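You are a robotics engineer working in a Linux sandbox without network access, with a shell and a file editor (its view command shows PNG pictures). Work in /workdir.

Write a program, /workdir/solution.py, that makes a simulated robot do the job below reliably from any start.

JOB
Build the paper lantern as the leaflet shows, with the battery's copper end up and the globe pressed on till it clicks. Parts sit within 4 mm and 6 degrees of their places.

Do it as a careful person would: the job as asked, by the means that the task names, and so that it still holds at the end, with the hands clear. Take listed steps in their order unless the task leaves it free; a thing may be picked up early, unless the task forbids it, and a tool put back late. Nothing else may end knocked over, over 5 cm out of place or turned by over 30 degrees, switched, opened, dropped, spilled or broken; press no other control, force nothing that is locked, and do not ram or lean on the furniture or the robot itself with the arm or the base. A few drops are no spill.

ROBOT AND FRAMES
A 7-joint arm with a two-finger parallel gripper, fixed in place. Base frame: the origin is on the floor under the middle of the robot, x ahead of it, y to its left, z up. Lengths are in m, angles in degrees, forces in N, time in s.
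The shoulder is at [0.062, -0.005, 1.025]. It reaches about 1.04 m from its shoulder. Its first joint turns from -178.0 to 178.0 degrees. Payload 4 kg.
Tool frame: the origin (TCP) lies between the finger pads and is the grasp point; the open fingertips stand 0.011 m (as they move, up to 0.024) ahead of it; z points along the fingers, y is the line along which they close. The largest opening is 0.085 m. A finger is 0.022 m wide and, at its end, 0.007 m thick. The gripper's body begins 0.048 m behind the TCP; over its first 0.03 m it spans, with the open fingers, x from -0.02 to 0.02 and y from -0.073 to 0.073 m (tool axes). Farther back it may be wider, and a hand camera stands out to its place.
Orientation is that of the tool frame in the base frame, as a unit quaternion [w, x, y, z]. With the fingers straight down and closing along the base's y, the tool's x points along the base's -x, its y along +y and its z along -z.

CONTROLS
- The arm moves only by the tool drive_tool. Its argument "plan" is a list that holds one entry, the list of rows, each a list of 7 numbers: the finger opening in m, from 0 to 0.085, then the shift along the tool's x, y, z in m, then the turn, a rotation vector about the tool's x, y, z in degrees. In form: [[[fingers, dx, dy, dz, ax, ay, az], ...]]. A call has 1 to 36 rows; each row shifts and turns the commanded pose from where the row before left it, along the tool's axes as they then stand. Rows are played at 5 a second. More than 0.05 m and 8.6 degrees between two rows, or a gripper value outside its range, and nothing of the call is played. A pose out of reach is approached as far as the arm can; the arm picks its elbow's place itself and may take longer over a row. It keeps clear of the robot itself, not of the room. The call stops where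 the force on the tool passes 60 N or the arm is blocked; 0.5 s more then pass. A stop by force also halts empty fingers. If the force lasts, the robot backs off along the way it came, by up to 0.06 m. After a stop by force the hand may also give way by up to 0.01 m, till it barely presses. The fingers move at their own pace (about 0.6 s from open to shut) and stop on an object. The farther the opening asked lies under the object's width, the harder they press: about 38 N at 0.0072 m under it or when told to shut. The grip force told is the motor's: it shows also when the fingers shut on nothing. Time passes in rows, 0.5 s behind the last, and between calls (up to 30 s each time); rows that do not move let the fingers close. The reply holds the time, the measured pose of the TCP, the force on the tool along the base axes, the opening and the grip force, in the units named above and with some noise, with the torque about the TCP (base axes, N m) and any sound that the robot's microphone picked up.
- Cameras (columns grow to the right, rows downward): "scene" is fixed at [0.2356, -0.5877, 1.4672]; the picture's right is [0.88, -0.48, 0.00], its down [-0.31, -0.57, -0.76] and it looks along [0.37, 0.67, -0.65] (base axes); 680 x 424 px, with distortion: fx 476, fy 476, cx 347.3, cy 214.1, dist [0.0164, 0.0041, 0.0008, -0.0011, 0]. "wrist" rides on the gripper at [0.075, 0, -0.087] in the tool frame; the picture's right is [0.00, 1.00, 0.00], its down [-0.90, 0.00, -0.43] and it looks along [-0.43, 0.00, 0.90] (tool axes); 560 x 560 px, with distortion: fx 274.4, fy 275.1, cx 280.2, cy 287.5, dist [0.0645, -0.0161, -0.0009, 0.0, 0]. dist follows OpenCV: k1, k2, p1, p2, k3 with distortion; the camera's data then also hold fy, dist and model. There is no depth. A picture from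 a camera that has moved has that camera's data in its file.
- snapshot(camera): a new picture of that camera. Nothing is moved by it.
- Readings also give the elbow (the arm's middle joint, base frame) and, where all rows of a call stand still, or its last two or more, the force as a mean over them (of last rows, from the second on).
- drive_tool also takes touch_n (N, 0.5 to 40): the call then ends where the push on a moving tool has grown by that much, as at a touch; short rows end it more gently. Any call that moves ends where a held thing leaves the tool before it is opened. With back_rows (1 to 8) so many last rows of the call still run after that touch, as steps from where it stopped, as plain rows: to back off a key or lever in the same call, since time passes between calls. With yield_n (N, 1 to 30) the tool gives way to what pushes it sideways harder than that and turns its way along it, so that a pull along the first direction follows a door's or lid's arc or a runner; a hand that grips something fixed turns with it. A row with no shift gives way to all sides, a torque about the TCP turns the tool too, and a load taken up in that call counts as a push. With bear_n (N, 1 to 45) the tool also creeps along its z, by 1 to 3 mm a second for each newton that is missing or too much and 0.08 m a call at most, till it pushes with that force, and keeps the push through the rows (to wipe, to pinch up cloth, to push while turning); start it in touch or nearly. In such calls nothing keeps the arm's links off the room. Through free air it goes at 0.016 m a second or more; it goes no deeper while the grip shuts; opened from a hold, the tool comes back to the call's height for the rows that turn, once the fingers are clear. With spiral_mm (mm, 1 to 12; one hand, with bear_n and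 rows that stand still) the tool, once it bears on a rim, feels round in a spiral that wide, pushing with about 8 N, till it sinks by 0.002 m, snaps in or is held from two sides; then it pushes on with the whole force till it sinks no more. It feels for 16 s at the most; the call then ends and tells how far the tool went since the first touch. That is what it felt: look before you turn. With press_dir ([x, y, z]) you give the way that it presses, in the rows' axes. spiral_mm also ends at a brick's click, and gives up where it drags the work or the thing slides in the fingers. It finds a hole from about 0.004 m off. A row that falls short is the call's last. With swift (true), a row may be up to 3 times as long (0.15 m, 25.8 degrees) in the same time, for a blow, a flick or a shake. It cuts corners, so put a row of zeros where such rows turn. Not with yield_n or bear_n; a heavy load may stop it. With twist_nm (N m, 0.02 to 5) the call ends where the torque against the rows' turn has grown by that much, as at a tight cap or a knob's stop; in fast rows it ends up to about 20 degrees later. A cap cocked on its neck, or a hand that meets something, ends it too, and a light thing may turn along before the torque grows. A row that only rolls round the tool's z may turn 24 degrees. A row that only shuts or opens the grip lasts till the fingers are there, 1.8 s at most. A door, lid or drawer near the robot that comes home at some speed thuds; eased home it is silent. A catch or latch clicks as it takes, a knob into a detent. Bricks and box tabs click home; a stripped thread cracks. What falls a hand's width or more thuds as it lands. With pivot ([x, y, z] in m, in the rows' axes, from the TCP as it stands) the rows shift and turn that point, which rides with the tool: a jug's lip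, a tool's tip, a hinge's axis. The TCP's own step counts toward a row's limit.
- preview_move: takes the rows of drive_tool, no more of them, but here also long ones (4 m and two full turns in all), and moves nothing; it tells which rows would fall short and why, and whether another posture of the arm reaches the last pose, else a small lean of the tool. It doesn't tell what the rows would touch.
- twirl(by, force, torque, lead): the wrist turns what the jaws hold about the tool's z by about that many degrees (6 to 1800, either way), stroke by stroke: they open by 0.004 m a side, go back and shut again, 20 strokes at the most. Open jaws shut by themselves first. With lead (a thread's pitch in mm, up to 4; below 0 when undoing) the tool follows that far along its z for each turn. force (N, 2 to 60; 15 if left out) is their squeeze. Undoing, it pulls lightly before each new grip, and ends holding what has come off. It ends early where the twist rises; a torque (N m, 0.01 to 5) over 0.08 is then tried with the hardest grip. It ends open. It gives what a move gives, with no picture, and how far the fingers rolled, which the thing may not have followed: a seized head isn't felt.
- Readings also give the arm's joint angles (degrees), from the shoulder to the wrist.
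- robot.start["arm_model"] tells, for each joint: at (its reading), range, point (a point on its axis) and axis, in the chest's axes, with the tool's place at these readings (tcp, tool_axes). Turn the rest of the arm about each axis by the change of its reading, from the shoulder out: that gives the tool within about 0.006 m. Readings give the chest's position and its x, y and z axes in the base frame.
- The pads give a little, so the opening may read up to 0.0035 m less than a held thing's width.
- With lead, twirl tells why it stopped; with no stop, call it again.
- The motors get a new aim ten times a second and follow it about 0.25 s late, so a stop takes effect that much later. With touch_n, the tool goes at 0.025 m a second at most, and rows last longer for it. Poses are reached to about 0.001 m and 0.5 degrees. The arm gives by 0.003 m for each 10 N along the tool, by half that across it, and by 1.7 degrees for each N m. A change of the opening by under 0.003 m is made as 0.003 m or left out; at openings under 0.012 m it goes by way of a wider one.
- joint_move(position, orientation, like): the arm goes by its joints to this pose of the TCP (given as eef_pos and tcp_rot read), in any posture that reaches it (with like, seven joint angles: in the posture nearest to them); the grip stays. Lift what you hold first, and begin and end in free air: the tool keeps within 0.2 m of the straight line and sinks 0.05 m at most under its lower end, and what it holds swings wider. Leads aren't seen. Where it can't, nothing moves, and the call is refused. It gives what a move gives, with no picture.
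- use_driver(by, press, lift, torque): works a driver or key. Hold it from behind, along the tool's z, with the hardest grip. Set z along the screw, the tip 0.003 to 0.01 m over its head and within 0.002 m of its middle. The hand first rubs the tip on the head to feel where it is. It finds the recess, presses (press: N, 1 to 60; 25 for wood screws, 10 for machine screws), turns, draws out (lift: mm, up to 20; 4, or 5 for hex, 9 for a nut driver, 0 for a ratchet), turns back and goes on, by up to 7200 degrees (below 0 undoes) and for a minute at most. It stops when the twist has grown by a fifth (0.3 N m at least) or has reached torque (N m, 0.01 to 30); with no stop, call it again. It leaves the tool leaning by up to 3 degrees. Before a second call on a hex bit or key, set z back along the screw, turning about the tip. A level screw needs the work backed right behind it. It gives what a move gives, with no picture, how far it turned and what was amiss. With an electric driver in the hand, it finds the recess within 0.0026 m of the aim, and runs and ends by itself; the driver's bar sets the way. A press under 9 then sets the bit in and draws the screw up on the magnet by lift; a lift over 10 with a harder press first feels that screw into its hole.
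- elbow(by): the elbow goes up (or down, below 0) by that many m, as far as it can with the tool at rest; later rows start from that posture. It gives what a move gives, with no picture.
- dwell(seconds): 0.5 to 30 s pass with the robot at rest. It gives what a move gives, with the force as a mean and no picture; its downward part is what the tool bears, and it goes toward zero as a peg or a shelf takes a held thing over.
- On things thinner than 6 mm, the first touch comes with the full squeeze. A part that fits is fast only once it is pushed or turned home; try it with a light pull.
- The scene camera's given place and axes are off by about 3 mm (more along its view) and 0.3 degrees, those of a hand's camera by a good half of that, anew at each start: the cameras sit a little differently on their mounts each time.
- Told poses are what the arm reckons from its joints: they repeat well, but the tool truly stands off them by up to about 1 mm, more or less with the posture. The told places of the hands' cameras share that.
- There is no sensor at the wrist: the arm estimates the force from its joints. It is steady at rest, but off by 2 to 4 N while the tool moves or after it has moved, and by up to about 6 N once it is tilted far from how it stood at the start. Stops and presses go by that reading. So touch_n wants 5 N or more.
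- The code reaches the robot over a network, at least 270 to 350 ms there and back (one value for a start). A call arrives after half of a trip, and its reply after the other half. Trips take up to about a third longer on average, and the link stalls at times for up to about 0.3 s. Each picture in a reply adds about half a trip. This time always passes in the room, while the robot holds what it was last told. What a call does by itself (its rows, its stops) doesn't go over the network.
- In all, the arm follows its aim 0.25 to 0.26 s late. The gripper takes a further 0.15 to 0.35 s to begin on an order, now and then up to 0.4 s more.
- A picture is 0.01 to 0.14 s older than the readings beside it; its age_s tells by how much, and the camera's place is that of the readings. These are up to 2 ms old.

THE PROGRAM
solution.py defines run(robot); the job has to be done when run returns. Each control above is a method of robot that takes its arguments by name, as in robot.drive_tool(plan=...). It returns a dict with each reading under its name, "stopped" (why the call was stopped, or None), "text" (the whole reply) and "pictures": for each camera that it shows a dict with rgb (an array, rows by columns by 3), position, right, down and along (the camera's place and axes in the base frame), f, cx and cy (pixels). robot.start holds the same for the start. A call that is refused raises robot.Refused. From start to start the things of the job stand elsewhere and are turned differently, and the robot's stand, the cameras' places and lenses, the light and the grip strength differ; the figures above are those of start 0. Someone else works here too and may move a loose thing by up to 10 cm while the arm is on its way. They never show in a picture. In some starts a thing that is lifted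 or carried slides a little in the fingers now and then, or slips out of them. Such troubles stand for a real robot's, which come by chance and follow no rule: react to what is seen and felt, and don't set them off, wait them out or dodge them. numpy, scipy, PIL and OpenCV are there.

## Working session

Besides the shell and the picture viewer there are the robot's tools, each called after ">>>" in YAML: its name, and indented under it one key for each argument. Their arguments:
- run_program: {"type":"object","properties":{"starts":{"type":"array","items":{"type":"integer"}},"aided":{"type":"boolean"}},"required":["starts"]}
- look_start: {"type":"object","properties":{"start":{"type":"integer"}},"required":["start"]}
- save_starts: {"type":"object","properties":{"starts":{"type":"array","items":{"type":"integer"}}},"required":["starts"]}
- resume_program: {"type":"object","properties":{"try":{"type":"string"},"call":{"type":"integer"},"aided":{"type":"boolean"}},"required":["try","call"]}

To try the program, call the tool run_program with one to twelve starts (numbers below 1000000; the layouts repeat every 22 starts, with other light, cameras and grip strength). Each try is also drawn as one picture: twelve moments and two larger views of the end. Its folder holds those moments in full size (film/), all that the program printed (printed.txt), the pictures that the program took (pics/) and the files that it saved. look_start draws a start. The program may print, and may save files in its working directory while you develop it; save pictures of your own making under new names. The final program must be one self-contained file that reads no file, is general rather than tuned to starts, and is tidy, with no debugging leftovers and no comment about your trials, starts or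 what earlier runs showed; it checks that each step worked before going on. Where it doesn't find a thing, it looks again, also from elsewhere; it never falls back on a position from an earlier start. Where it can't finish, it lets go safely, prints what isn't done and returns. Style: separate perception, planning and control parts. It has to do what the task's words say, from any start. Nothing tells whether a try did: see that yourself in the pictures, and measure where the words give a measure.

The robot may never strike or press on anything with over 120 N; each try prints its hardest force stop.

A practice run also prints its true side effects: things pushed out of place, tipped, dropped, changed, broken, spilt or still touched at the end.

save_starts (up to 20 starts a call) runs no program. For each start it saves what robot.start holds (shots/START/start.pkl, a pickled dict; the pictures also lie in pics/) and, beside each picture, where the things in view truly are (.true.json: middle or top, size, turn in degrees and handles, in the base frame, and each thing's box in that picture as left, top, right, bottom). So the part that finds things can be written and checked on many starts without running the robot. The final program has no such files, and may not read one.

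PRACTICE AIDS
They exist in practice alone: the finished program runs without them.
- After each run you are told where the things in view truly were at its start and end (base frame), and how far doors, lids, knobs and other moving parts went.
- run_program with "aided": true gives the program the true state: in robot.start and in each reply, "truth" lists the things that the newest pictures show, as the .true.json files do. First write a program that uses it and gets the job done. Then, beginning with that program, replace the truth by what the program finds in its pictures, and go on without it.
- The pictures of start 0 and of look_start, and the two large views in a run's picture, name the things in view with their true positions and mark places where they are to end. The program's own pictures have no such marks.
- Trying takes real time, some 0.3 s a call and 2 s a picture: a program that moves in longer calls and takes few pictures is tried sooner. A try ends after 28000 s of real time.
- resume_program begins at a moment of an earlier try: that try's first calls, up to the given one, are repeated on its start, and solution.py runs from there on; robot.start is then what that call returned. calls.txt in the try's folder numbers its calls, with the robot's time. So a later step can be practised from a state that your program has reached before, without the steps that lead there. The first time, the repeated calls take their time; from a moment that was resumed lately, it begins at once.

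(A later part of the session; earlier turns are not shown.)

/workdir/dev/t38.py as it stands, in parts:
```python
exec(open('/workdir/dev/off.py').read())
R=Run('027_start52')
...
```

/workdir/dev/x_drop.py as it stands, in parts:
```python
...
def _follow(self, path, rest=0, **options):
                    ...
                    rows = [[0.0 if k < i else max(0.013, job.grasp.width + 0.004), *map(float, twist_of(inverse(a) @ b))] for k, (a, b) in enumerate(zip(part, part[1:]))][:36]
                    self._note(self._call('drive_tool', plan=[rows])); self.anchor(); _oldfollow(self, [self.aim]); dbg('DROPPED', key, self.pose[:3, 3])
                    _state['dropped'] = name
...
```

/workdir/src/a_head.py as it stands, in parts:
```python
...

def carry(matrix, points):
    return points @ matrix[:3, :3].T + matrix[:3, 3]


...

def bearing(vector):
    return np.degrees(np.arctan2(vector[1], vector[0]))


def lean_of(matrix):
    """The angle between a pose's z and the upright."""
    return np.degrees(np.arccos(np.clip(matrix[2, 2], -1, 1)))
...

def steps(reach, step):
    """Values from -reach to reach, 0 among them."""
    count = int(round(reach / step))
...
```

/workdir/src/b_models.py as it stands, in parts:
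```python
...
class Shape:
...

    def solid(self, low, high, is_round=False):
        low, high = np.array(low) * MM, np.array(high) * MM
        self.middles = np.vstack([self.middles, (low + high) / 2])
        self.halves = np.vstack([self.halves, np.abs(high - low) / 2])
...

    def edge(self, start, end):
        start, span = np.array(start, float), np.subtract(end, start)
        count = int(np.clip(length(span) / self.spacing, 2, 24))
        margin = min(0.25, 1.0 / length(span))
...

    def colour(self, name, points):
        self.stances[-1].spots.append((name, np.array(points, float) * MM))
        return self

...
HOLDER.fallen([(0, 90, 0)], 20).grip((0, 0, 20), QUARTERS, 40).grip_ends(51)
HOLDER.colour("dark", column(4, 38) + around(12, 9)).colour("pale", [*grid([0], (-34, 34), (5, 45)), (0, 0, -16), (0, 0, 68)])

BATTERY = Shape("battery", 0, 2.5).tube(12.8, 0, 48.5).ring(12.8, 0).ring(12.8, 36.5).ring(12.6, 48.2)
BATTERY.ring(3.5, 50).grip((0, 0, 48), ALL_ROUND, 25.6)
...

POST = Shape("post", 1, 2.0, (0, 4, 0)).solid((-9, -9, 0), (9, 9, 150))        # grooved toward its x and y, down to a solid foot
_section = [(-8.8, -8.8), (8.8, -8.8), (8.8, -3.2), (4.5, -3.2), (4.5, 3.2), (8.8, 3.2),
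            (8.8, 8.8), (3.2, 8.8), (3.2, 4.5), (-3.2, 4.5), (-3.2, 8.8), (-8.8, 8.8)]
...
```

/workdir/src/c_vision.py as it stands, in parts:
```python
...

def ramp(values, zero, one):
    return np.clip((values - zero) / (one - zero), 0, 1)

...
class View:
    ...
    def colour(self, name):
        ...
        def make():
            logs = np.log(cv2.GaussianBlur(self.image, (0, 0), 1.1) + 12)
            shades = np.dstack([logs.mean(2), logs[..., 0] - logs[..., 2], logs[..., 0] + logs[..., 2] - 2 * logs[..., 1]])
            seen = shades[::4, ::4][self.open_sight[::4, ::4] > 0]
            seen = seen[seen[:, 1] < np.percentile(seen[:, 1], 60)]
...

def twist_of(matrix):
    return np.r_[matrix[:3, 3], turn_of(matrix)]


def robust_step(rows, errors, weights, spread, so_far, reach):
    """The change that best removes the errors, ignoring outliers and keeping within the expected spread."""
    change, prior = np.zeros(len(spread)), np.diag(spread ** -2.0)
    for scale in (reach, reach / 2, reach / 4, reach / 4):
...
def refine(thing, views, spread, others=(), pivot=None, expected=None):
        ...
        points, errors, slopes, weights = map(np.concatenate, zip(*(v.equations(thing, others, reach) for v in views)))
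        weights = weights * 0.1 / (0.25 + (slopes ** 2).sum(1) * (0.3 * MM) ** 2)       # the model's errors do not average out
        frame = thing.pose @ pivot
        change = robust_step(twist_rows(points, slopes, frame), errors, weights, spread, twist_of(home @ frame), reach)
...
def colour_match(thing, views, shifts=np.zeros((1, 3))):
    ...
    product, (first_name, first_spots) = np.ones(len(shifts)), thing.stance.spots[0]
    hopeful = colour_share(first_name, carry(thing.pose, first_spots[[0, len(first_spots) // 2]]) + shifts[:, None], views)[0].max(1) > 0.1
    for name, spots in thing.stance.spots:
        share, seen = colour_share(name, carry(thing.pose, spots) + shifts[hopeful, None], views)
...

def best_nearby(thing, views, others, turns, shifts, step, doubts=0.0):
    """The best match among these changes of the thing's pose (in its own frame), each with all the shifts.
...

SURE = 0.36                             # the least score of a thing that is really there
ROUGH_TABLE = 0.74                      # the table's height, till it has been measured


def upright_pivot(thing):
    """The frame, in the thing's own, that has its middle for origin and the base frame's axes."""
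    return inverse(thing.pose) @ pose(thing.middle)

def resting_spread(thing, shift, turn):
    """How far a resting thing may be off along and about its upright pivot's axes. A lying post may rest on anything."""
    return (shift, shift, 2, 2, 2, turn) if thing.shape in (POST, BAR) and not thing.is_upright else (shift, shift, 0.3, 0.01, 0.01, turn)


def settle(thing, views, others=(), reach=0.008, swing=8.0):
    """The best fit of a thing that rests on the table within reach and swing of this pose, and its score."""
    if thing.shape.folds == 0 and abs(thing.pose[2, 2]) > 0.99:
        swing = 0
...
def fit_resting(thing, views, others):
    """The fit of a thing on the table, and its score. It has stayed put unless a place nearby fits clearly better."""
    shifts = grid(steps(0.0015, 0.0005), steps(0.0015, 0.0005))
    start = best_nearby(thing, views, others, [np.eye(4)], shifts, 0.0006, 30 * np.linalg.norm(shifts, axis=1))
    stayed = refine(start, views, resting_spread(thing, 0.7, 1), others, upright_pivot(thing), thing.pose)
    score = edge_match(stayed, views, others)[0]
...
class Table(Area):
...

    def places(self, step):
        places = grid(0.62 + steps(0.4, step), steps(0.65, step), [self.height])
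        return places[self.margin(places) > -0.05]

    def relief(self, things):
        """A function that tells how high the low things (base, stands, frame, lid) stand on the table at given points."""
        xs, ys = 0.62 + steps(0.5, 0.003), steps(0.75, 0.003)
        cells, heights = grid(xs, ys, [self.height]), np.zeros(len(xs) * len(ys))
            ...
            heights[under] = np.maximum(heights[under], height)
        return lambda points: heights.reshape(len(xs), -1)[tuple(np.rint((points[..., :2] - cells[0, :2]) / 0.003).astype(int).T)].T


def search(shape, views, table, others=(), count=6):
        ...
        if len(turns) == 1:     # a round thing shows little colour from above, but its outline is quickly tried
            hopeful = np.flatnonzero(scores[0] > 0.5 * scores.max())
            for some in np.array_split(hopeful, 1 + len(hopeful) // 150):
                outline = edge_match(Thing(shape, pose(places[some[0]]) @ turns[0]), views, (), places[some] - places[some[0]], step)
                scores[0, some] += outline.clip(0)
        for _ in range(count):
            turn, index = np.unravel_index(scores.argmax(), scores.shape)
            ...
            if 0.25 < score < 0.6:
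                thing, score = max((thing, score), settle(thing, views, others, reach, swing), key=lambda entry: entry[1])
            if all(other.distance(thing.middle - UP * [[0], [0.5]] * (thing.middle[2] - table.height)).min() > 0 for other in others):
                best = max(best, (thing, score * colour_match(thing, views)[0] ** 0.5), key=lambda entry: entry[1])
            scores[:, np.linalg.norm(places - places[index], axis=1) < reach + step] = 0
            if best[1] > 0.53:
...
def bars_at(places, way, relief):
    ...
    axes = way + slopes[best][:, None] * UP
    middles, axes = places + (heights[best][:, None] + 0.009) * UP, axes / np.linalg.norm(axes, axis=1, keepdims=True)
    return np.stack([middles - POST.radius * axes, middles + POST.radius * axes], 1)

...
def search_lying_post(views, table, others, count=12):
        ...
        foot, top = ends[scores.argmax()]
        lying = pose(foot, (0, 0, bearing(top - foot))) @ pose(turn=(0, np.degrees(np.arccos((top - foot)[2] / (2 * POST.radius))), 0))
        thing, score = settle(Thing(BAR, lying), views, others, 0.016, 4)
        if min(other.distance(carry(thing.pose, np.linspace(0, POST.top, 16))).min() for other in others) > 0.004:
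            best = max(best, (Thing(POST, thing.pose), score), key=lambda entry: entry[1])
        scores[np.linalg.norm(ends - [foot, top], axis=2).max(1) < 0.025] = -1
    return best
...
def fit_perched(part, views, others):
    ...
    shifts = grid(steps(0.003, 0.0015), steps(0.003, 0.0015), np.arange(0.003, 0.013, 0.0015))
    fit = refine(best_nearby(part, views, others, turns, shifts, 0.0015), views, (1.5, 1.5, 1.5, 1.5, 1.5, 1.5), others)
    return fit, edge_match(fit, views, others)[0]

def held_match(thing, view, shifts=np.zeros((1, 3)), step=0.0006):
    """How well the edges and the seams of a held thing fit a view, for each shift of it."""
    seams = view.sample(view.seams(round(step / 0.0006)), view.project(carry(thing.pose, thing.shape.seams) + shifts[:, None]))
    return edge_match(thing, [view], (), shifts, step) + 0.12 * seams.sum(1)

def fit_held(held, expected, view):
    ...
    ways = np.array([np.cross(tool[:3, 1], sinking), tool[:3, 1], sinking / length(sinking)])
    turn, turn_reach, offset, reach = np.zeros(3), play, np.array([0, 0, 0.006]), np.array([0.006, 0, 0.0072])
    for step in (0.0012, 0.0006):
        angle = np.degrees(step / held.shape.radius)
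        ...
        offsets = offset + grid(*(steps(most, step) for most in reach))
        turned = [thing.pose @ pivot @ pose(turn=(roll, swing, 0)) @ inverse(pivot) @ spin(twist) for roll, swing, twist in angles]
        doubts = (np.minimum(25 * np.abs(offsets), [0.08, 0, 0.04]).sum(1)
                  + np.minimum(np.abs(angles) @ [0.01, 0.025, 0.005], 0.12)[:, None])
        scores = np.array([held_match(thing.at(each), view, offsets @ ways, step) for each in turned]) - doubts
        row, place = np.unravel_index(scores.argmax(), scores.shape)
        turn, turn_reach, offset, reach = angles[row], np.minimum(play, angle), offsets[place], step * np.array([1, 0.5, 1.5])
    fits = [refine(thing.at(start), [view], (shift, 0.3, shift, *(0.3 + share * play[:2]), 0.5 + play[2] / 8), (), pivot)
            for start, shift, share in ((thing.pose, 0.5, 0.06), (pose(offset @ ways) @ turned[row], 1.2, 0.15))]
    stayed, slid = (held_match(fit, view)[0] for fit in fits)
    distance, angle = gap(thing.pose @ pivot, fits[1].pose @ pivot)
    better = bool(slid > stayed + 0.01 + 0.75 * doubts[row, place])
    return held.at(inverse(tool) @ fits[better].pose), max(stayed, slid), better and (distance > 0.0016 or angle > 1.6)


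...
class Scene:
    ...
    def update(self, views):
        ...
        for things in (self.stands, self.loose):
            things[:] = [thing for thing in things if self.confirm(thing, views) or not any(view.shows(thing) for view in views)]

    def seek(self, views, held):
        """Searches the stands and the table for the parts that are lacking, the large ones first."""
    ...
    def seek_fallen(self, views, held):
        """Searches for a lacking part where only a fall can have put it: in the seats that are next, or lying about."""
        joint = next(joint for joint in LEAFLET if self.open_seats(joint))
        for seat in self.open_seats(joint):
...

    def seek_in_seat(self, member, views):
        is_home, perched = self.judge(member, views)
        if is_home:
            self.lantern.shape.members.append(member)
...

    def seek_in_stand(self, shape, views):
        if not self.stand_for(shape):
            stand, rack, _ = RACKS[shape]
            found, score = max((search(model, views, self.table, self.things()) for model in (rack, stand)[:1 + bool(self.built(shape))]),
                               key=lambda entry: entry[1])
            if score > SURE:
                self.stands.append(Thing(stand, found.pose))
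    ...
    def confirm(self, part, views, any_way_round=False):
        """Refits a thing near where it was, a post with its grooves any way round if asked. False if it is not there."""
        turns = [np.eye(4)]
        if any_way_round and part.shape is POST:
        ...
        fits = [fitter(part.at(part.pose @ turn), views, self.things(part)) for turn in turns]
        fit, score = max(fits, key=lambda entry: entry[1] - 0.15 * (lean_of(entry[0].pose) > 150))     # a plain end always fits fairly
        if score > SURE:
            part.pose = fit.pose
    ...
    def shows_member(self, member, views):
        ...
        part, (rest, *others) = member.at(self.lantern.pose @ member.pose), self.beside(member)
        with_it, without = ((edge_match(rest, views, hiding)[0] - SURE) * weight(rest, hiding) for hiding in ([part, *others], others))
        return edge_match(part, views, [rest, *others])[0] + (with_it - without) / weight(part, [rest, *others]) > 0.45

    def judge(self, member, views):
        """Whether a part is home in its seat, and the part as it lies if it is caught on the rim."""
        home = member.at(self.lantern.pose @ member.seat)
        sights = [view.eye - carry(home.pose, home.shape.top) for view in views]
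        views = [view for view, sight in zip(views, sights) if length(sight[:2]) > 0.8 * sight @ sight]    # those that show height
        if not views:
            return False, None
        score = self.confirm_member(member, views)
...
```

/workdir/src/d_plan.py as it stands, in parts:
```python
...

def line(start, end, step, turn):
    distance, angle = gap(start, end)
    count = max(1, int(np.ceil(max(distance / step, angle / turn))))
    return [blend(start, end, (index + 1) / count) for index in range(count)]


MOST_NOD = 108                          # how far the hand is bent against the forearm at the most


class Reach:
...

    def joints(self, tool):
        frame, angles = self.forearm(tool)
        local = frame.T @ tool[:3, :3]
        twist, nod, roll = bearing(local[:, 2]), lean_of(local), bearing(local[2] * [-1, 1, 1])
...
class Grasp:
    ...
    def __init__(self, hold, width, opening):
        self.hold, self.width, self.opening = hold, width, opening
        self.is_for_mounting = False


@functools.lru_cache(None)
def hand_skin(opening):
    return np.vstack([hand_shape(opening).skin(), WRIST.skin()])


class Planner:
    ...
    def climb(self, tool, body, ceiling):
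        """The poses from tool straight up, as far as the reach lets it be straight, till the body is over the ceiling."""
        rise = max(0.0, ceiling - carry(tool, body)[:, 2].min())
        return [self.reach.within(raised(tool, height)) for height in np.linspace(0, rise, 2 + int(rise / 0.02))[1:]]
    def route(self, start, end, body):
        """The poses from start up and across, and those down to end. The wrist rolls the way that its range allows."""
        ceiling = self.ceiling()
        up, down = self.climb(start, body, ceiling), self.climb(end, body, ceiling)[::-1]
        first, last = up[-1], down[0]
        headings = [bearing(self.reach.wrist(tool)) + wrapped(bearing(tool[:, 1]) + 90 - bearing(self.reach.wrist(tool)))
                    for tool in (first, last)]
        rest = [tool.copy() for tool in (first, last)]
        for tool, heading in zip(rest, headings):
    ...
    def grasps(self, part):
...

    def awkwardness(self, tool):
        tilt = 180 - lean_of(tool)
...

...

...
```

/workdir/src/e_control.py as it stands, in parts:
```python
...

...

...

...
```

```bash
cd /workdir && cp -r src /tmp/src_before_tidy && cat > /tmp/e2.py <<'E'
import sys; sys.path.insert(0,'/workdir/dev')
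from ed import *
B,C,D,E_,F='b_models.py','c_vision.py','d_plan.py','e_control.py','f_job.py'
# ---- models
sub(B,'''HOLDER.colour("dark", column(4, 38) + around(12, 9)).colour("pale", [*grid([0], (-34, 34), (5, 45)), (0, 0, -16), (0, 0, 68)])
''','''HOLDER.colour("dark", column(4, 38) + around(12, 9))
HOLDER.colour("pale", [*grid([0], (-34, 34), (5, 45)), (0, 0, -16), (0, 0, 68)])
''')
sub(B,'''POST = Shape("post", 1, 2.0, (0, 4, 0)).solid((-9, -9, 0), (9, 9, 150))        # grooved toward its x and y, down to a solid foot
''','''# A post is grooved toward its x and its y, from its top down to a solid foot.
POST = Shape("post", 1, 2.0, (0, 4, 0)).solid((-9, -9, 0), (9, 9, 150))
''')
sub(B,'''    def solid(self, low, high, is_round=False):
''','''    def solid(self, low, high, is_round=False):
        """A box, or the upright cylinder in it, between two corners."""
''')
sub(B,'''    def edge(self, start, end):
''','''    def edge(self, start, end):
        """A straight edge, kept as points along it."""
''')
sub(B,'''    def colour(self, name, points):
''','''    def colour(self, name, points):
        """Spots on or beside the shape, in its latest stance, that show this colour."""
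''')
# ---- perception
sub(C,'''            shades = np.dstack([logs.mean(2), logs[..., 0] - logs[..., 2], logs[..., 0] + logs[..., 2] - 2 * logs[..., 1]])
''','''            red, green, blue = np.moveaxis(logs, 2, 0)
            shades = np.dstack([logs.mean(2), red - blue, red + blue - 2 * green])
''')
sub(C,'''        weights = weights * 0.1 / (0.25 + (slopes ** 2).sum(1) * (0.3 * MM) ** 2)       # the model's errors do not average out
''','''        weights = weights * 0.1 / (0.25 + (slopes ** 2).sum(1) * (0.3 * MM) ** 2)     # the model has errors, too
''')
sub(C,'''    hopeful = colour_share(first_name, carry(thing.pose, first_spots[[0, len(first_spots) // 2]]) + shifts[:, None], views)[0].max(1) > 0.1
''','''    probes = carry(thing.pose, first_spots[[0, len(first_spots) // 2]])
    hopeful = colour_share(first_name, probes + shifts[:, None], views)[0].max(1) > 0.1
''')
block(C,'def resting_spread(','def settle(','''def resting_spread(thing, shift, turn):
    """How far a resting thing may be off along and about its upright pivot's axes."""
    if thing.shape in (POST, BAR) and not thing.is_upright:     # it may rest on anything
        return shift, shift, 2, 2, 2, turn
    return shift, shift, 0.3, 0.01, 0.01, turn


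''')
sub(C,'''        """A function that tells how high the low things (base, stands, frame, lid) stand on the table at given points."""
''','''        """A function that tells, for given points, how high the low things (base, stands, frame, lid) stand there."""
''')
sub(C,'''        return lambda points: heights.reshape(len(xs), -1)[tuple(np.rint((points[..., :2] - cells[0, :2]) / 0.003).astype(int).T)].T
''','''
        def height_at(points):
            index = np.rint((points[..., :2] - cells[0, :2]) / 0.003).astype(int)
            return heights[index[..., 0] * len(ys) + index[..., 1]]
        return height_at
''')
sub(C,'''    def places(self, step):
''','''    def places(self, step):
        """Points on a grid over the table."""
''')
sub(C,'''            hopeful = np.flatnonzero(scores[0] > 0.5 * scores.max())
''','''            hopeful = np.flatnonzero(scores[0] >= 0.5 * scores.max())
''')
sub(C,'''                outline = edge_match(Thing(shape, pose(places[some[0]]) @ turns[0]), views, (), places[some] - places[some[0]], step)
                scores[0, some] += outline.clip(0)
''','''                first = Thing(shape, pose(places[some[0]]) @ turns[0])
                scores[0, some] += edge_match(first, views, (), places[some] - places[some[0]], step).clip(0)
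''')
sub(C,'''                thing, score = max((thing, score), settle(thing, views, others, reach, swing), key=lambda entry: entry[1])
            if all(other.distance(thing.middle - UP * [[0], [0.5]] * (thing.middle[2] - table.height)).min() > 0 for other in others):
                best = max(best, (thing, score * colour_match(thing, views)[0] ** 0.5), key=lambda entry: entry[1])
''','''                thing, score = best_fit([(thing, score), settle(thing, views, others, reach, swing)])
            core = thing.middle - UP * [[0], [0.5]] * (thing.middle[2] - table.height)
            if all(other.distance(core).min() > 0 for other in others):
                best = best_fit([best, (thing, score * colour_match(thing, views)[0] ** 0.5)])
''')
sub(C,'''def best_nearby(''','''def best_fit(fits):
    """The best of these (thing, score) pairs."""
    return max(fits, key=lambda fit: fit[1])


def best_nearby(''')
sub(C,'''    middles, axes = places + (heights[best][:, None] + 0.009) * UP, axes / np.linalg.norm(axes, axis=1, keepdims=True)
''','''    axes /= np.linalg.norm(axes, axis=1, keepdims=True)
    middles = places + (heights[best][:, None] + 0.009) * UP
''')
sub(C,'''        lying = pose(foot, (0, 0, bearing(top - foot))) @ pose(turn=(0, np.degrees(np.arccos((top - foot)[2] / (2 * POST.radius))), 0))
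''','''        lean = np.degrees(np.arccos((top - foot)[2] / length(top - foot)))
        lying = pose(foot, (0, 0, bearing(top - foot))) @ pose(turn=(0, lean, 0))
''')
sub(C,'''            best = max(best, (Thing(POST, thing.pose), score), key=lambda entry: entry[1])
''','''            best = best_fit([best, (Thing(POST, thing.pose), score)])
''')
sub(C,'''    fit = refine(best_nearby(part, views, others, turns, shifts, 0.0015), views, (1.5, 1.5, 1.5, 1.5, 1.5, 1.5), others)
''','''    fit = refine(best_nearby(part, views, others, turns, shifts, 0.0015), views, [1.5] * 6, others)
''')
sub(C,'''    seams = view.sample(view.seams(round(step / 0.0006)), view.project(carry(thing.pose, thing.shape.seams) + shifts[:, None]))
''','''    pixels = view.project(carry(thing.pose, thing.shape.seams) + shifts[:, None])
    seams = view.sample(view.seams(round(step / 0.0006)), pixels)
''')
sub(C,'''    turn, turn_reach, offset, reach = np.zeros(3), play, np.array([0, 0, 0.006]), np.array([0.006, 0, 0.0072])
''','''    turn, turn_reach = np.zeros(3), play
    offset, reach = np.array([0, 0, 0.006]), np.array([0.006, 0, 0.0072])
''')
sub(C,'''        turned = [thing.pose @ pivot @ pose(turn=(roll, swing, 0)) @ inverse(pivot) @ spin(twist) for roll, swing, twist in angles]
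''','''        turned = [thing.pose @ pivot @ pose(turn=(roll, swing, 0)) @ inverse(pivot) @ spin(twist)
                  for roll, swing, twist in angles]
''')
sub(C,'''        turn, turn_reach, offset, reach = angles[row], np.minimum(play, angle), offsets[place], step * np.array([1, 0.5, 1.5])
    fits = [refine(thing.at(start), [view], (shift, 0.3, shift, *(0.3 + share * play[:2]), 0.5 + play[2] / 8), (), pivot)
            for start, shift, share in ((thing.pose, 0.5, 0.06), (pose(offset @ ways) @ turned[row], 1.2, 0.15))]
''','''        turn, turn_reach = angles[row], np.minimum(play, angle)
        offset, reach = offsets[place], step * np.array([1, 0.5, 1.5])
    fits = []
    for start, shift, share in ((thing.pose, 0.5, 0.06), (pose(offset @ ways) @ turned[row], 1.2, 0.15)):
        spread = (shift, 0.3, shift, *(0.3 + share * play[:2]), 0.5 + play[2] / 8)
        fits.append(refine(thing.at(start), [view], spread, (), pivot))
''')
sub(C,'''    return held.at(inverse(tool) @ fits[better].pose), max(stayed, slid), better and (distance > 0.0016 or angle > 1.6)
''','''    has_slid = better and (distance > 0.0016 or angle > 1.6)
    return held.at(inverse(tool) @ fits[better].pose), max(stayed, slid), has_slid
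''')
sub(C,'''            things[:] = [thing for thing in things if self.confirm(thing, views) or not any(view.shows(thing) for view in views)]
''','''            things[:] = [thing for thing in things
                         if self.confirm(thing, views) or not any(view.shows(thing) for view in views)]
''')
sub(C,'''        """Searches for a lacking part where only a fall can have put it: in the seats that are next, or lying about."""
''','''        """Searches for a lacking part where only a fall can have put it: in the next seats, or lying about."""
''')
sub(C,'''    def seek_in_seat(self, member, views):
''','''    def seek_in_seat(self, member, views):
        """Takes note of a part that is seen in this seat, or caught on its rim."""
''')
sub(C,'''    def seek_in_stand(self, shape, views):
''','''    def seek_in_stand(self, shape, views):
        """Takes note of the posts or panels that are seen in their stand, which is first found if need be."""
''')
sub(C,'''            found, score = max((search(model, views, self.table, self.things()) for model in (rack, stand)[:1 + bool(self.built(shape))]),
                               key=lambda entry: entry[1])
''','''            models = (rack, stand) if self.built(shape) else (rack,)
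            found, score = best_fit(search(model, views, self.table, self.things()) for model in models)
''')
sub(C,'''        """Refits a thing near where it was, a post with its grooves any way round if asked. False if it is not there."""
''','''        """Refits a thing near where it was, a post any way round if asked. False if it is not there."""
''')
sub(C,'''        fit, score = max(fits, key=lambda entry: entry[1] - 0.15 * (lean_of(entry[0].pose) > 150))     # a plain end always fits fairly
''','''        # A post's plain foot fits its notched top fairly well, so it is upside down only if that fits clearly better.
        fit, score = max(fits, key=lambda entry: entry[1] - 0.15 * (lean_of(entry[0].pose) > 150))
''')
sub(C,'''        shifts = grid(steps(0.0015, 0.0005), steps(0.0015, 0.0005))
        start = best_nearby(member.at(base @ member.pose), views, others, [np.eye(4)], shifts, 0.0006, 50 * np.linalg.norm(shifts, axis=1))
''','''        start = nudged(member.at(base @ member.pose), views, others, 50)
''')
sub(C,'''    shifts = grid(steps(0.0015, 0.0005), steps(0.0015, 0.0005))
    start = best_nearby(thing, views, others, [np.eye(4)], shifts, 0.0006, 30 * np.linalg.norm(shifts, axis=1))
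''','''    start = nudged(thing, views, others, 30)
''')
sub(C,'''SURE = 0.36                             # the least score of a thing that is really there
ROUGH_TABLE = 0.74                      # the table's height, till it has been measured


''','''def nudged(thing, views, others, reluctance):
    """The thing, shifted sideways by a millimetre or so to where it matches best, at this cost per metre."""
    shifts = grid(steps(0.0015, 0.0005), steps(0.0015, 0.0005))
    return best_nearby(thing, views, others, [np.eye(4)], shifts, 0.0006, reluctance * np.linalg.norm(shifts, axis=1))


''')
sub(C,'''def ramp(values, zero, one):
''','''SURE = 0.36                             # the least score of a thing that is really there
ROUGH_TABLE = 0.74                      # the table's height, till it has been measured


def ramp(values, zero, one):
''')
sub(C,'''        with_it, without = ((edge_match(rest, views, hiding)[0] - SURE) * weight(rest, hiding) for hiding in ([part, *others], others))
        return edge_match(part, views, [rest, *others])[0] + (with_it - without) / weight(part, [rest, *others]) > 0.45
''','''        with_it, without = ((edge_match(rest, views, hiding)[0] - SURE) * weight(rest, hiding)
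                            for hiding in ([part, *others], others))
        own = edge_match(part, views, [rest, *others])[0]
        return own + (with_it - without) / weight(part, [rest, *others]) > 0.45
''')
sub(C,'''        views = [view for view, sight in zip(views, sights) if length(sight[:2]) > 0.8 * sight @ sight]    # those that show height
        if not views:
''','''        views = [view for view, sight in zip(views, sights) if length(sight[:2]) > 0.8 * sight @ sight]
        if not views:                           # from straight above, no height shows
''')
sub(C,'''def twist_of(matrix):
    return np.r_[matrix[:3, 3], turn_of(matrix)]


''','')
sub('a_head.py','''def bearing(vector):
''','''def twist_of(matrix):
    """A pose as its shift and its rotation vector."""
    return np.r_[matrix[:3, 3], turn_of(matrix)]


def bearing(vector):
''')
sub('a_head.py','''def steps(reach, step):
''','''def line(start, end, step, turn):
    """The poses after start on the straight way to end, at most step and turn apart."""
    distance, angle = gap(start, end)
    count = max(1, int(np.ceil(max(distance / step, angle / turn))))
    return [blend(start, end, (index + 1) / count) for index in range(count)]


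def steps(reach, step):
''')
sub('a_head.py','''def carry(matrix, points):
''','''def carry(matrix, points):
    """Points that are given in a pose's frame, in the frame in which the pose is given."""
''')
# ---- planning
block(D,'def line(start','MOST_NOD =','')
sub(D,'''    def joints(self, tool):
''','''    def joints(self, tool):
        """The seven joint angles for a pose of the tool."""
''')
sub(D,'''        self.is_for_mounting = False
''','''        self.is_for_mounting = False        # whether the part can go into the lantern as it is held
''')
sub(D,'''def hand_skin(opening):
''','''def hand_skin(opening):
    """Points all over the hand and the wrist, in the tool frame."""
''')
sub(D,'''        """The poses from tool straight up, as far as the reach lets it be straight, till the body is over the ceiling."""
''','''        """The poses from tool upward, as straight as the reach allows, till the body is over the ceiling."""
''')
sub(D,'''        """The poses from start up and across, and those down to end. The wrist rolls the way that its range allows."""
''','''        """The poses from start up and across, and those down to end. The wrist rolls within its range."""
''')
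sub(D,'''        headings = [bearing(self.reach.wrist(tool)) + wrapped(bearing(tool[:, 1]) + 90 - bearing(self.reach.wrist(tool)))
                    for tool in (first, last)]
''','''        outwards = [bearing(self.reach.wrist(tool)) for tool in (first, last)]
        headings = [outward + wrapped(heading_of(tool) - outward) for outward, tool in zip(outwards, (first, last))]
''')
sub('a_head.py','''def lean_of(matrix):
''','''def heading_of(tool):
    """The bearing of the camera's side of the tool."""
    return bearing(tool[:, 1]) + 90


def lean_of(matrix):
''')
sub(D,'''                if (part.pose @ hold)[2, 2] < -0.3 and carry(part.pose @ hold, tips)[:, 2].min() > self.scene.table.height + 0.002:
''','''                tool = part.pose @ hold
                if tool[2, 2] < -0.3 and carry(tool, tips)[:, 2].min() > self.scene.table.height + 0.002:
''')
sub(D,'''    def awkwardness(self, tool):
''','''    def awkwardness(self, tool):
        """The cost of working in a pose, by the arm's strain and the tool's tilt."""
''')
sub(D,'''        return [(cost, pose(place) @ spin(angle)) for cost, place in self.free_spots(part, room, way) for angle in ALL_ROUND]
''','''        spots = self.free_spots(part, room, way)
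        return [(cost, pose(place) @ spin(angle)) for cost, place in spots for angle in ALL_ROUND]
''')
sub(D,'''        """Ways to lay a lying part elsewhere, as (cost, pose), by how well it can then be taken for standing it up."""
''','''        """Ways to lay a fallen part elsewhere, as (cost, pose), by how well it can then be taken and stood up."""
''')
sub(D,'''        level = part.stance.attitudes[0] @ spin(180 - 90 * round(bearing(part.pose[2]) / 90))       # the same side up as now
        halfway = [(cost, grasp) for cost, grasp in self.grasps(part.at(raised(level, table.height))) if abs(lean_of(grasp.hold) - 130) < 1]
''','''        level = part.stance.attitudes[0] @ spin(180 - 90 * round(bearing(part.pose[2]) / 90))   # the same side up
        grasps = self.grasps(part.at(raised(level, table.height)))
        halfway = [(cost, grasp) for cost, grasp in grasps if abs(lean_of(grasp.hold) - 130) < 1]
''')
sub(D,'''        spots, ceiling, seats = self.free_spots(part, min(part.shape.radius, 0.032) + 0.015, count=8), self.ceiling(), []
''','''        spots = self.free_spots(part, min(part.shape.radius, 0.032) + 0.015, count=8)
        ceiling, seats = self.ceiling(), []
''')
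# ---- control
sub(E_,'''    def _note(self, reply):
''','''    def _note(self, reply):
        """Keeps the readings of a reply."""
''')
sub(E_,'''    def grip(self, width):
''','''    def grip(self, width):
        """Opens or shuts the fingers, and keeps them so."""
''')
# ---- the job
sub(F,'''            close = self.look_from(pointing(base.place + UP * height, outward + turn, tilt) for height, turn, tilt in ROUND_THE_BASE)
''','''            close = self.look_from(pointing(base.place + UP * height, outward + turn, tilt)
                                   for height, turn, tilt in ROUND_THE_BASE)
''')
sub(F,'''OVERVIEW = [''','''# Poses of the tool for looking over the table, as place, heading and tilt.
OVERVIEW = [''')
sub(F,'''HOPS = np.array(''','''# How far to the side a part is tried, in turn, when it meets the rim of its seat.
HOPS = np.array(''')
sub(F,'''        """Goes over all things to a pose. Before a long way down toward a thing, it looks whether that is still there."""
''','''        """Goes over all things to a pose. Before a long way down toward a thing, it looks whether that is there."""
''')
sub(F,'''    def choose_seat(self, seats):
''','''    def choose_seat(self, seats):
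        """The best of these (cost, pose) seats for the part as it is held."""
''')
sub(F,'''        touched = not (arm.move(raised(tool, 0.008), 0.004, touch_n=7) and arm.move(raised(tool, -0.008), 0.001, touch_n=5))
        self.check_grip()
        if not touched or''','''        is_free = arm.move(raised(tool, 0.008), 0.004, touch_n=7) and arm.move(raised(tool, -0.008), 0.001, touch_n=5)
        self.check_grip()
        if is_free or''')
sub(F,'''        slots = [(0.0, twin) for slot in self.scene.empty_slots(self.held.shape) for twin in self.held.shape.twins(slot)]
        self.set_down(slots if self.held.shape is PANEL else self.planner.standing_seats(self.held))
''','''        if self.held.shape is PANEL:
            self.set_down([(0.0, twin) for slot in self.scene.empty_slots(PANEL) for twin in PANEL.twins(slot)])
        else:
            self.set_down(self.planner.standing_seats(self.held))
''')
sub(F,'''        """Frees the hand: the held part goes back into its stand, or onto a free spot."""
''','''        """Frees the hand: a panel goes back into its stand, another part onto a free spot."""
''')
sub(F,'''        """Sees to it that a part stands the right way up, if need be by way of laying it elsewhere. None if there is no way."""
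''','''        """Sees to it that a part stands the right way up, if need be by laying it elsewhere first. None if not."""
''')
sub(F,'''        return [(0.0, twin) for seat in self.scene.open_seats(joint) for twin in joint.shape.twins(self.scene.lantern.pose @ seat)]
''','''        seats = [self.scene.lantern.pose @ seat for seat in self.scene.open_seats(joint)]
        return [(0.0, twin) for seat in seats for twin in joint.shape.twins(seat)]
''')
sub(F,"spin(bearing(tool[:, 1]) + 90)","spin(heading_of(tool))")
sub(F,'''        for height, step in ((joint.depth - 0.004, 0.0012), (joint.depth - 0.012, 0.002), (0.003, 0.004), (-0.003, 0.001)):
''','''        stages = (joint.depth - 0.004, 0.0012), (joint.depth - 0.012, 0.002), (0.003, 0.004), (-0.003, 0.001)
        for height, step in stages:
''')
sub(F,'''            return pointing(carry(lantern.pose @ globe.seat, GLOBE.top + UP * fingertip(0.02)), bearing(arm.aim[:, 1]) + 90)
''','''            return pointing(carry(lantern.pose @ globe.seat, GLOBE.top + UP * fingertip(0.02)), heading_of(arm.aim))
''')
sub(F,'''        """Picks up a part of this kind so that it can go into one of its seats: a fallen one first, else the nearest."""
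        parts = sorted(self.scene.waiting(joint.shape), key=lambda part: (part.is_upright, length(part.place - self.reach.shoulder)))
        for part in filter(None, (part if part.is_upright and part.shape is not POST else self.stand_up(part) for part in parts)):
''','''        """Picks up a part of this kind so that it can go into a seat: a fallen one first, else the nearest."""
        parts = self.scene.waiting(joint.shape)
        for part in sorted(parts, key=lambda part: (part.is_upright, length(part.place - self.reach.shoulder))):
            if joint.shape is POST or not part.is_upright:      # which way round a post is shows only close up
                part = self.stand_up(part)
            if part is None:
                continue
''')
sub(F,'''    def build(self):
''','''    def build(self):
        """Takes the leaflet's steps in their order, and looks the finished lantern over."""
''')
block(F,'    def give_up(self):',None,'''    def withdraw(self):
        """Lets go of what is still held, on the table, and takes the hand clear."""
        with contextlib.suppress(Exception):
            if self.held:
                self.put_away()
        with contextlib.suppress(Exception):
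            if self.held:
                place = self.planner.free_spots(self.held, 0.0)[0][1]
                self.travel(pointing(place + UP * 0.2, bearing(place - self.reach.shoulder)))
                self.arm.move(raised(self.arm.aim, -0.19), 0.005, touch_n=6)
                self.release()
        with contextlib.suppress(Trouble):
            self.travel(pointing(*OVERVIEW[-1]))


def run(robot):
    job = Job(robot)
    try:
        job.build()
        print("The lantern is built.")
    except Exception as trouble:
        missing = [joint.shape.name for joint in LEAFLET for _ in job.scene.open_seats(joint)]
        print(f"Not finished: {trouble}." + f" Still to go in: {', '.join(missing)}." * bool(missing))
    job.withdraw()
''')
E
python3 /tmp/e2.py && dev/build.sh && awk 'length>120{print FILENAME": "FNR": "$0}' solution.py; wc -l solution.py; python3 - <<'E'
import ast,re
s=open('/workdir/solution.py').read(); t=ast.parse(s)
names=[n.name for n in ast.walk(t) if isinstance(n,(ast.FunctionDef,ast.ClassDef))]+[x.id for n in t.body if isinstance(n,ast.Assign) for y in n.targets for x in ast.walk(y) if isinstance(x,ast.Name)]
print('unused',[n for n in names if len(re.findall(r'\b'+n+r'\b',s))<2])
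print('attrs',[a for a in set(re.findall(r'self\.(\w+)',s)) if len(re.findall(r'\.'+a+r'\b',s))<2 and 'def '+a not in s])
print('longest',sorted([(n.end_lineno-n.lineno,n.name) for n in ast.walk(t) if isinstance(n,ast.FunctionDef)])[-6:])
E
```

```text
solution.py: 1220:         bend = np.arccos(np.clip((wrist @ wrist - self.upper ** 2 - self.fore ** 2) / (2 * self.upper * self.fore), -1, 1))
solution.py: 1490:         self._note(self._call("joint_move", position=target[:3, 3].tolist(), orientation=[w, x, y, z], like=like.tolist()))
1948 solution.py
unused ['run']
attrs []
longest [(20, 'building_place'), (20, 'calibrate'), (20, 'colour'), (23, 'press'), (27, 'search'), (31, 'fit_held')]
```

```bash
cd /workdir && cat > /tmp/e1.py <<'E'
import sys; sys.path.insert(0,'/workdir/dev')
from ed import *
sub('d_plan.py','''        bend = np.arccos(np.clip((wrist @ wrist - self.upper ** 2 - self.fore ** 2) / (2 * self.upper * self.fore), -1, 1))
''','''        cosine = (wrist @ wrist - self.upper ** 2 - self.fore ** 2) / (2 * self.upper * self.fore)
        bend = np.arccos(np.clip(cosine, -1, 1))
''')
sub('e_control.py','''        self._note(self._call("joint_move", position=target[:3, 3].tolist(), orientation=[w, x, y, z], like=like.tolist()))
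''','''        self._call("joint_move", position=target[:3, 3].tolist(), orientation=[w, x, y, z], like=like.tolist())
''')
block('e_control.py','    def _call(self','    def follow(','''    def _call(self, name, **arguments):
        """Calls one of the robot's moves."""
        try:
            self._note(getattr(self.robot, name)(**arguments))
        except self.robot.Refused as refusal:
            raise Trouble(f"the robot refused a move ({refusal})") from refusal

''')
sub('e_control.py','self._note(self._call("drive_tool", plan=[rows], **options))','self._call("drive_tool", plan=[rows], **options)')
sub('e_control.py','''        self._note(self._call("drive_tool", plan=[[[self.width] + [0.0] * 6] * 2], bear_n=8, spiral_mm=3,
                              press_dir=(-self.aim[2, :3]).tolist()))
''','''        rows = [[self.width] + [0.0] * 6] * 2
        self._call("drive_tool", plan=[rows], bear_n=8, spiral_mm=3, press_dir=(-self.aim[2, :3]).tolist())
''')
sub('e_control.py','self._call("snapshot", camera="wrist")','self.robot.snapshot(camera="wrist")')
sub('/workdir/dev/x_drop.py',"self._note(self._call('drive_tool', plan=[rows]))","self._call('drive_tool', plan=[rows])")
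E
python3 /tmp/e1.py && dev/build.sh dev/x_log.py && time python3 dev/replay.py /workdir/runs/028_start65; diff <(sed 's/([0-9]*s)//; s/ *$//' /tmp/rp/dbg.txt) <(sed 's/([0-9]*s)//; s/ *$//' runs/028_start65/dbg.txt) | head; python3 dev/t36.py "[('025_start62',88,0)]"
```

```text
The lantern is built.
diverged at 384
111c111
< [384 t854 p107] end 71 {'base': 0.58, 'post': 0.17, 'holder': 0.78, 'heldholder': 0.7, 'battery': 0.7, 'heldbattery': 0.57, 'globe': 0.62, 'heldglobe': 0.66, 'heldpost': 0.59, 'panel': 0.68, 'heldpanel': 0.86, 'top frame': 0.58, 'heldtop frame': 0.68, 'lid': 0.75, 'heldlid': 0.78}
---
> [384 t854 p107] end 815 {'base': 0.58, 'post': 0.17, 'holder': 0.78, 'heldholder': 0.7, 'battery': 0.7, 'heldbattery': 0.57, 'globe': 0.62, 'heldglobe': 0.66, 'heldpost': 0.59, 'panel': 0.68, 'heldpanel': 0.86, 'top frame': 0.58, 'heldtop frame': 0.68, 'lid': 0.75, 'heldlid': 0.78}
025_start62 0.66 [0.569 0.206 0.775] 20s | stand 336 18s z126 25>65 lean 0
real	1m12.437s
user	1m13.146s
sys	0m0.455s
```

>>> run_program:
  starts: [68,69,70,71,72,73]
  aided: true

```text
start 68: the program ran to its end; ended at 918 s after 412 calls; force stops 0; side effects: none; picture: runs/029_start68/film.png
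truly, at the start (base frame, m): lantern base middle [0.685, -0.054, 0.753], turned -143.0 degrees; lamp holder middle [0.528, -0.192, 0.765], turned 167.0 degrees; battery middle [0.505, -0.078, 0.765], turned 59.0 degrees; grooved post middle [0.454, 0.261, 0.821], turned 92.0 degrees; paper panel middle [0.582, 0.261, 0.811], turned 10.0 degrees; grooved post middle [0.456, 0.217, 0.821], turned -178.0 degrees; paper panel middle [0.589, 0.224, 0.811], turned 10.0 degrees; grooved post middle [0.458, 0.173, 0.821], turned 92.0 degrees; paper panel middle [0.597, 0.174, 0.811], turned 10.0 degrees; grooved post middle [0.46, 0.129, 0.821], turned -178.0 degrees; paper panel middle [0.604, 0.131, 0.811], turned 10.0 degrees; top frame middle [0.72, -0.298, 0.75], turned -117.0 degrees; lantern lid middle [0.5, -0.312, 0.755], turned 21.0 degrees; lamp globe middle [0.485, 0.037, 0.763], turned 166.0 degrees; pink conditioner bottle middle [0.48, -0.445, 0.798], turned -96.0 degrees
truly, at the end (base frame, m): lantern base middle [0.617, -0.055, 0.753], turned -144.0 degrees; grooved post middle [0.628, 0.022, 0.823], turned -144.0 degrees; paper panel middle [0.583, -0.011, 0.831], turned 37.0 degrees; grooved post middle [0.539, -0.043, 0.823], turned -54.0 degrees; top frame middle [0.617, -0.054, 0.899], turned 127.0 degrees; lantern lid middle [0.618, -0.054, 0.917], turned 37.0 degrees; post stand middle [0.457, 0.196, 0.754], turned -87.0 degrees; panel stand middle [0.593, 0.199, 0.753], turned -80.0 degrees
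The lantern is built.

start 69: the program ran to its end; ended at 923 s after 407 calls; force stops 0; side effects: none; picture: runs/029_start69/film.png
truly, at the start (base frame, m): lantern base middle [0.741, 0.011, 0.753], turned 165.0 degrees; lamp holder middle [0.56, 0.107, 0.765], turned 136.0 degrees; battery middle [0.592, -0.115, 0.765], turned -160.0 degrees; grooved post middle [0.597, 0.321, 0.821], turned 99.0 degrees; paper panel middle [0.734, 0.328, 0.811], turned -3.0 degrees; grooved post middle [0.604, 0.277, 0.821], turned -171.0 degrees; paper panel middle [0.732, 0.29, 0.811], turned -3.0 degrees; grooved post middle [0.611, 0.234, 0.821], turned 99.0 degrees; paper panel middle [0.73, 0.24, 0.811], turned -3.0 degrees; grooved post middle [0.618, 0.19, 0.821], turned -171.0 degrees; paper panel middle [0.727, 0.196, 0.811], turned -3.0 degrees; top frame middle [0.712, -0.265, 0.75], turned -15.0 degrees; lantern lid middle [0.539, -0.257, 0.755], turned 173.0 degrees; lamp globe middle [0.578, 0.026, 0.763], turned 55.0 degrees; post stand middle [0.608, 0.255, 0.754], turned -81.0 degrees
truly, at the end (base frame, m): lantern base middle [0.626, 0.012, 0.753], turned 165.0 degrees; grooved post middle [0.587, 0.079, 0.823], turned -105.0 degrees; paper panel middle [0.572, 0.025, 0.831], turned 74.0 degrees; grooved post middle [0.558, -0.027, 0.823], turned -15.0 degrees; grooved post middle [0.664, -0.056, 0.823], turned 75.0 degrees; paper panel middle [0.61, -0.041, 0.831], turned -15.0 degrees; top frame middle [0.625, 0.011, 0.899], turned -106.0 degrees; lantern lid middle [0.626, 0.012, 0.917], turned 164.0 degrees; post stand middle [0.608, 0.255, 0.754], turned -81.0 degrees
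The lantern is built.

start 70: the program ran to its end; ended at 867 s after 371 calls; force stops 0; side effects: none; picture: runs/029_start70/film.png
truly, at the start (base frame, m): lantern base middle [0.601, 0.1, 0.753], turned -92.0 degrees; lamp holder middle [0.428, 0.179, 0.765], turned -102.0 degrees; battery middle [0.484, 0.115, 0.765], turned 145.0 degrees; grooved post middle [0.415, 0.378, 0.821], turned 82.0 degrees; paper panel middle [0.542, 0.381, 0.811], turned -3.0 degrees; grooved post middle [0.409, 0.334, 0.821], turned 172.0 degrees; paper panel middle [0.54, 0.343, 0.811], turned -3.0 degrees; grooved post middle [0.403, 0.29, 0.821], turned 82.0 degrees; paper panel middle [0.537, 0.293, 0.811], turned -3.0 degrees; grooved post middle [0.397, 0.247, 0.821], turned 172.0 degrees; paper panel middle [0.534, 0.249, 0.811], turned -3.0 degrees; top frame middle [0.595, -0.081, 0.75], turned 92.0 degrees; lantern lid middle [0.431, -0.136, 0.755], turned 99.0 degrees; lamp globe middle [0.408, 0.023, 0.763], turned 153.0 degrees; post stand middle [0.406, 0.312, 0.754], turned -98.0 degrees; panel stand middle [0.538, 0.318, 0.753], turned -93.0 degrees
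truly, at the end (base frame, m): lantern base middle [0.602, 0.1, 0.753], turned -92.0 degrees; grooved post middle [0.549, 0.157, 0.823], turned -93.0 degrees; paper panel middle [0.6, 0.046, 0.831], turned -2.0 degrees; grooved post middle [0.655, 0.043, 0.823], turned 88.0 degrees; paper panel middle [0.547, 0.103, 0.831], turned 88.0 degrees; grooved post middle [0.544, 0.048, 0.823], turned -2.0 degrees; top frame middle [0.602, 0.1, 0.899], turned 87.0 degrees; lantern lid middle [0.602, 0.101, 0.917], turned 178.0 degrees; post stand middle [0.405, 0.312, 0.754], turned -98.0 degrees; panel stand middle [0.538, 0.318, 0.753], turned -93.0 degrees
The lantern is built.

start 71: the program ran to its end; ended at 957 s after 425 calls; force stops 0; side effects: none; picture: runs/029_start71/film.png
truly, at the start (base frame, m): lantern base middle [0.698, 0.193, 0.753], turned -15.0 degrees; lamp holder middle [0.743, 0.03, 0.765], turned -143.0 degrees; battery middle [0.569, 0.273, 0.765], turned 48.0 degrees; grooved post middle [0.455, 0.425, 0.821], turned 106.0 degrees; paper panel middle [0.642, 0.472, 0.811], turned -7.0 degrees; grooved post middle [0.467, 0.383, 0.821], turned -164.0 degrees; paper panel middle [0.637, 0.435, 0.811], turned -7.0 degrees; grooved post middle [0.48, 0.34, 0.821], turned 106.0 degrees; paper panel middle [0.631, 0.385, 0.811], turned -7.0 degrees; grooved post middle [0.492, 0.298, 0.821], turned -164.0 degrees; paper panel middle [0.625, 0.342, 0.811], turned -7.0 degrees; top frame middle [0.739, -0.119, 0.75], turned -172.0 degrees; lantern lid middle [0.565, -0.05, 0.755], turned 89.0 degrees; lamp globe middle [0.543, 0.125, 0.763], turned -28.0 degrees; post stand middle [0.473, 0.362, 0.754], turned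 -74.0 degrees
truly, at the end (base frame, m): lantern base middle [0.601, 0.155, 0.753], turned -16.0 degrees; grooved post middle [0.563, 0.223, 0.823], turned -106.0 degrees; paper panel middle [0.586, 0.102, 0.831], turned -15.0 degrees; grooved post middle [0.669, 0.194, 0.823], turned 164.0 degrees; paper panel middle [0.548, 0.17, 0.831], turned 74.0 degrees; grooved post middle [0.533, 0.117, 0.823], turned -16.0 degrees; paper panel middle [0.616, 0.209, 0.831], turned -15.0 degrees; grooved post middle [0.64, 0.088, 0.823], turned 74.0 degrees; top frame middle [0.602, 0.155, 0.899], turned -106.0 degrees; lantern lid middle [0.601, 0.155, 0.917], turned 165.0 degrees; pink conditioner bottle middle [0.48, -0.245, 0.798], turned -96.0 degrees
The lantern is built.

start 72: the program ran to its end; ended at 847 s after 381 calls; force stops 0; side effects: none; picture: runs/029_start72/film.png
truly, at the start (base frame, m): lantern base middle [0.703, -0.061, 0.753], turned 76.0 degrees; lamp holder middle [0.787, 0.086, 0.765], turned -106.0 degrees; battery middle [0.514, -0.031, 0.765], turned 64.0 degrees; grooved post middle [0.535, 0.25, 0.821], turned 77.0 degrees; paper panel middle [0.661, 0.271, 0.811], turned 6.0 degrees; grooved post middle [0.525, 0.207, 0.821], turned 167.0 degrees; paper panel middle [0.665, 0.233, 0.811], turned 6.0 degrees; grooved post middle [0.515, 0.164, 0.821], turned 77.0 degrees; paper panel middle [0.67, 0.183, 0.811], turned 6.0 degrees; grooved post middle [0.506, 0.121, 0.821], turned 167.0 degrees; paper panel middle [0.674, 0.14, 0.811], turned 6.0 degrees; top frame middle [0.718, -0.327, 0.75], turned -142.0 degrees; lantern lid middle [0.52, -0.142, 0.755], turned 179.0 degrees; lamp globe middle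 [0.55, 0.04, 0.763], turned -15.0 degrees; pink conditioner bottle middle [0.53, -0.445, 0.798], turned -96.0 degrees; blue shampoo bottle middle [0.615, -0.49, 0.798], turned -85.0 degrees
truly, at the end (base frame, m): lantern base middle [0.627, 0.005, 0.753], turned 64.0 degrees; grooved post middle [0.601, 0.078, 0.823], turned -116.0 degrees; paper panel middle [0.652, 0.054, 0.831], turned -25.0 degrees; grooved post middle [0.554, -0.021, 0.823], turned -26.0 degrees; paper panel middle [0.578, 0.028, 0.831], turned 64.0 degrees; grooved post middle [0.701, 0.03, 0.823], turned 154.0 degrees; top frame middle [0.627, 0.004, 0.899], turned -116.0 degrees; lantern lid middle [0.628, 0.004, 0.917], turned 154.0 degrees; post stand middle [0.52, 0.186, 0.754], turned -103.0 degrees; panel stand middle [0.667, 0.208, 0.753], turned -84.0 degrees
The lantern is built.

start 73: the program ran to its end; ended at 909 s after 389 calls; force stops 0; side effects: none; picture: runs/029_start73/film.png
truly, at the start (base frame, m): lantern base middle [0.734, -0.009, 0.753], turned -74.0 degrees; lamp holder middle [0.552, 0.075, 0.765], turned -14.0 degrees; battery middle [0.517, -0.012, 0.765], turned -145.0 degrees; grooved post middle [0.595, 0.322, 0.821], turned 78.0 degrees; paper panel middle [0.743, 0.269, 0.811], turned 10.0 degrees; grooved post middle [0.586, 0.279, 0.821], turned 168.0 degrees; paper panel middle [0.75, 0.232, 0.811], turned 10.0 degrees; grooved post middle [0.576, 0.236, 0.821], turned 78.0 degrees; paper panel middle [0.759, 0.182, 0.811], turned 10.0 degrees; grooved post middle [0.567, 0.193, 0.821], turned 168.0 degrees; paper panel middle [0.766, 0.139, 0.811], turned 10.0 degrees; top frame middle [0.752, -0.214, 0.75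], turned -89.0 degrees; lantern lid middle [0.559, -0.186, 0.755], turned -10.0 degrees; lamp globe middle [0.594, -0.054, 0.763], turned 22.0 degrees
truly, at the end (base frame, m): lantern base middle [0.627, -0.01, 0.753], turned -74.0 degrees; paper panel middle [0.575, -0.026, 0.831], turned -73.0 degrees; grooved post middle [0.665, 0.058, 0.823], turned -164.0 degrees; grooved post middle [0.559, 0.027, 0.823], turned -73.0 degrees; paper panel middle [0.611, 0.043, 0.831], turned 17.0 degrees; grooved post middle [0.59, -0.078, 0.823], turned 16.0 degrees; top frame middle [0.627, -0.01, 0.899], turned -74.0 degrees; lantern lid middle [0.627, -0.011, 0.917], turned 106.0 degrees; post stand middle [0.582, 0.257, 0.754], turned -102.0 degrees
The lantern is built.
```

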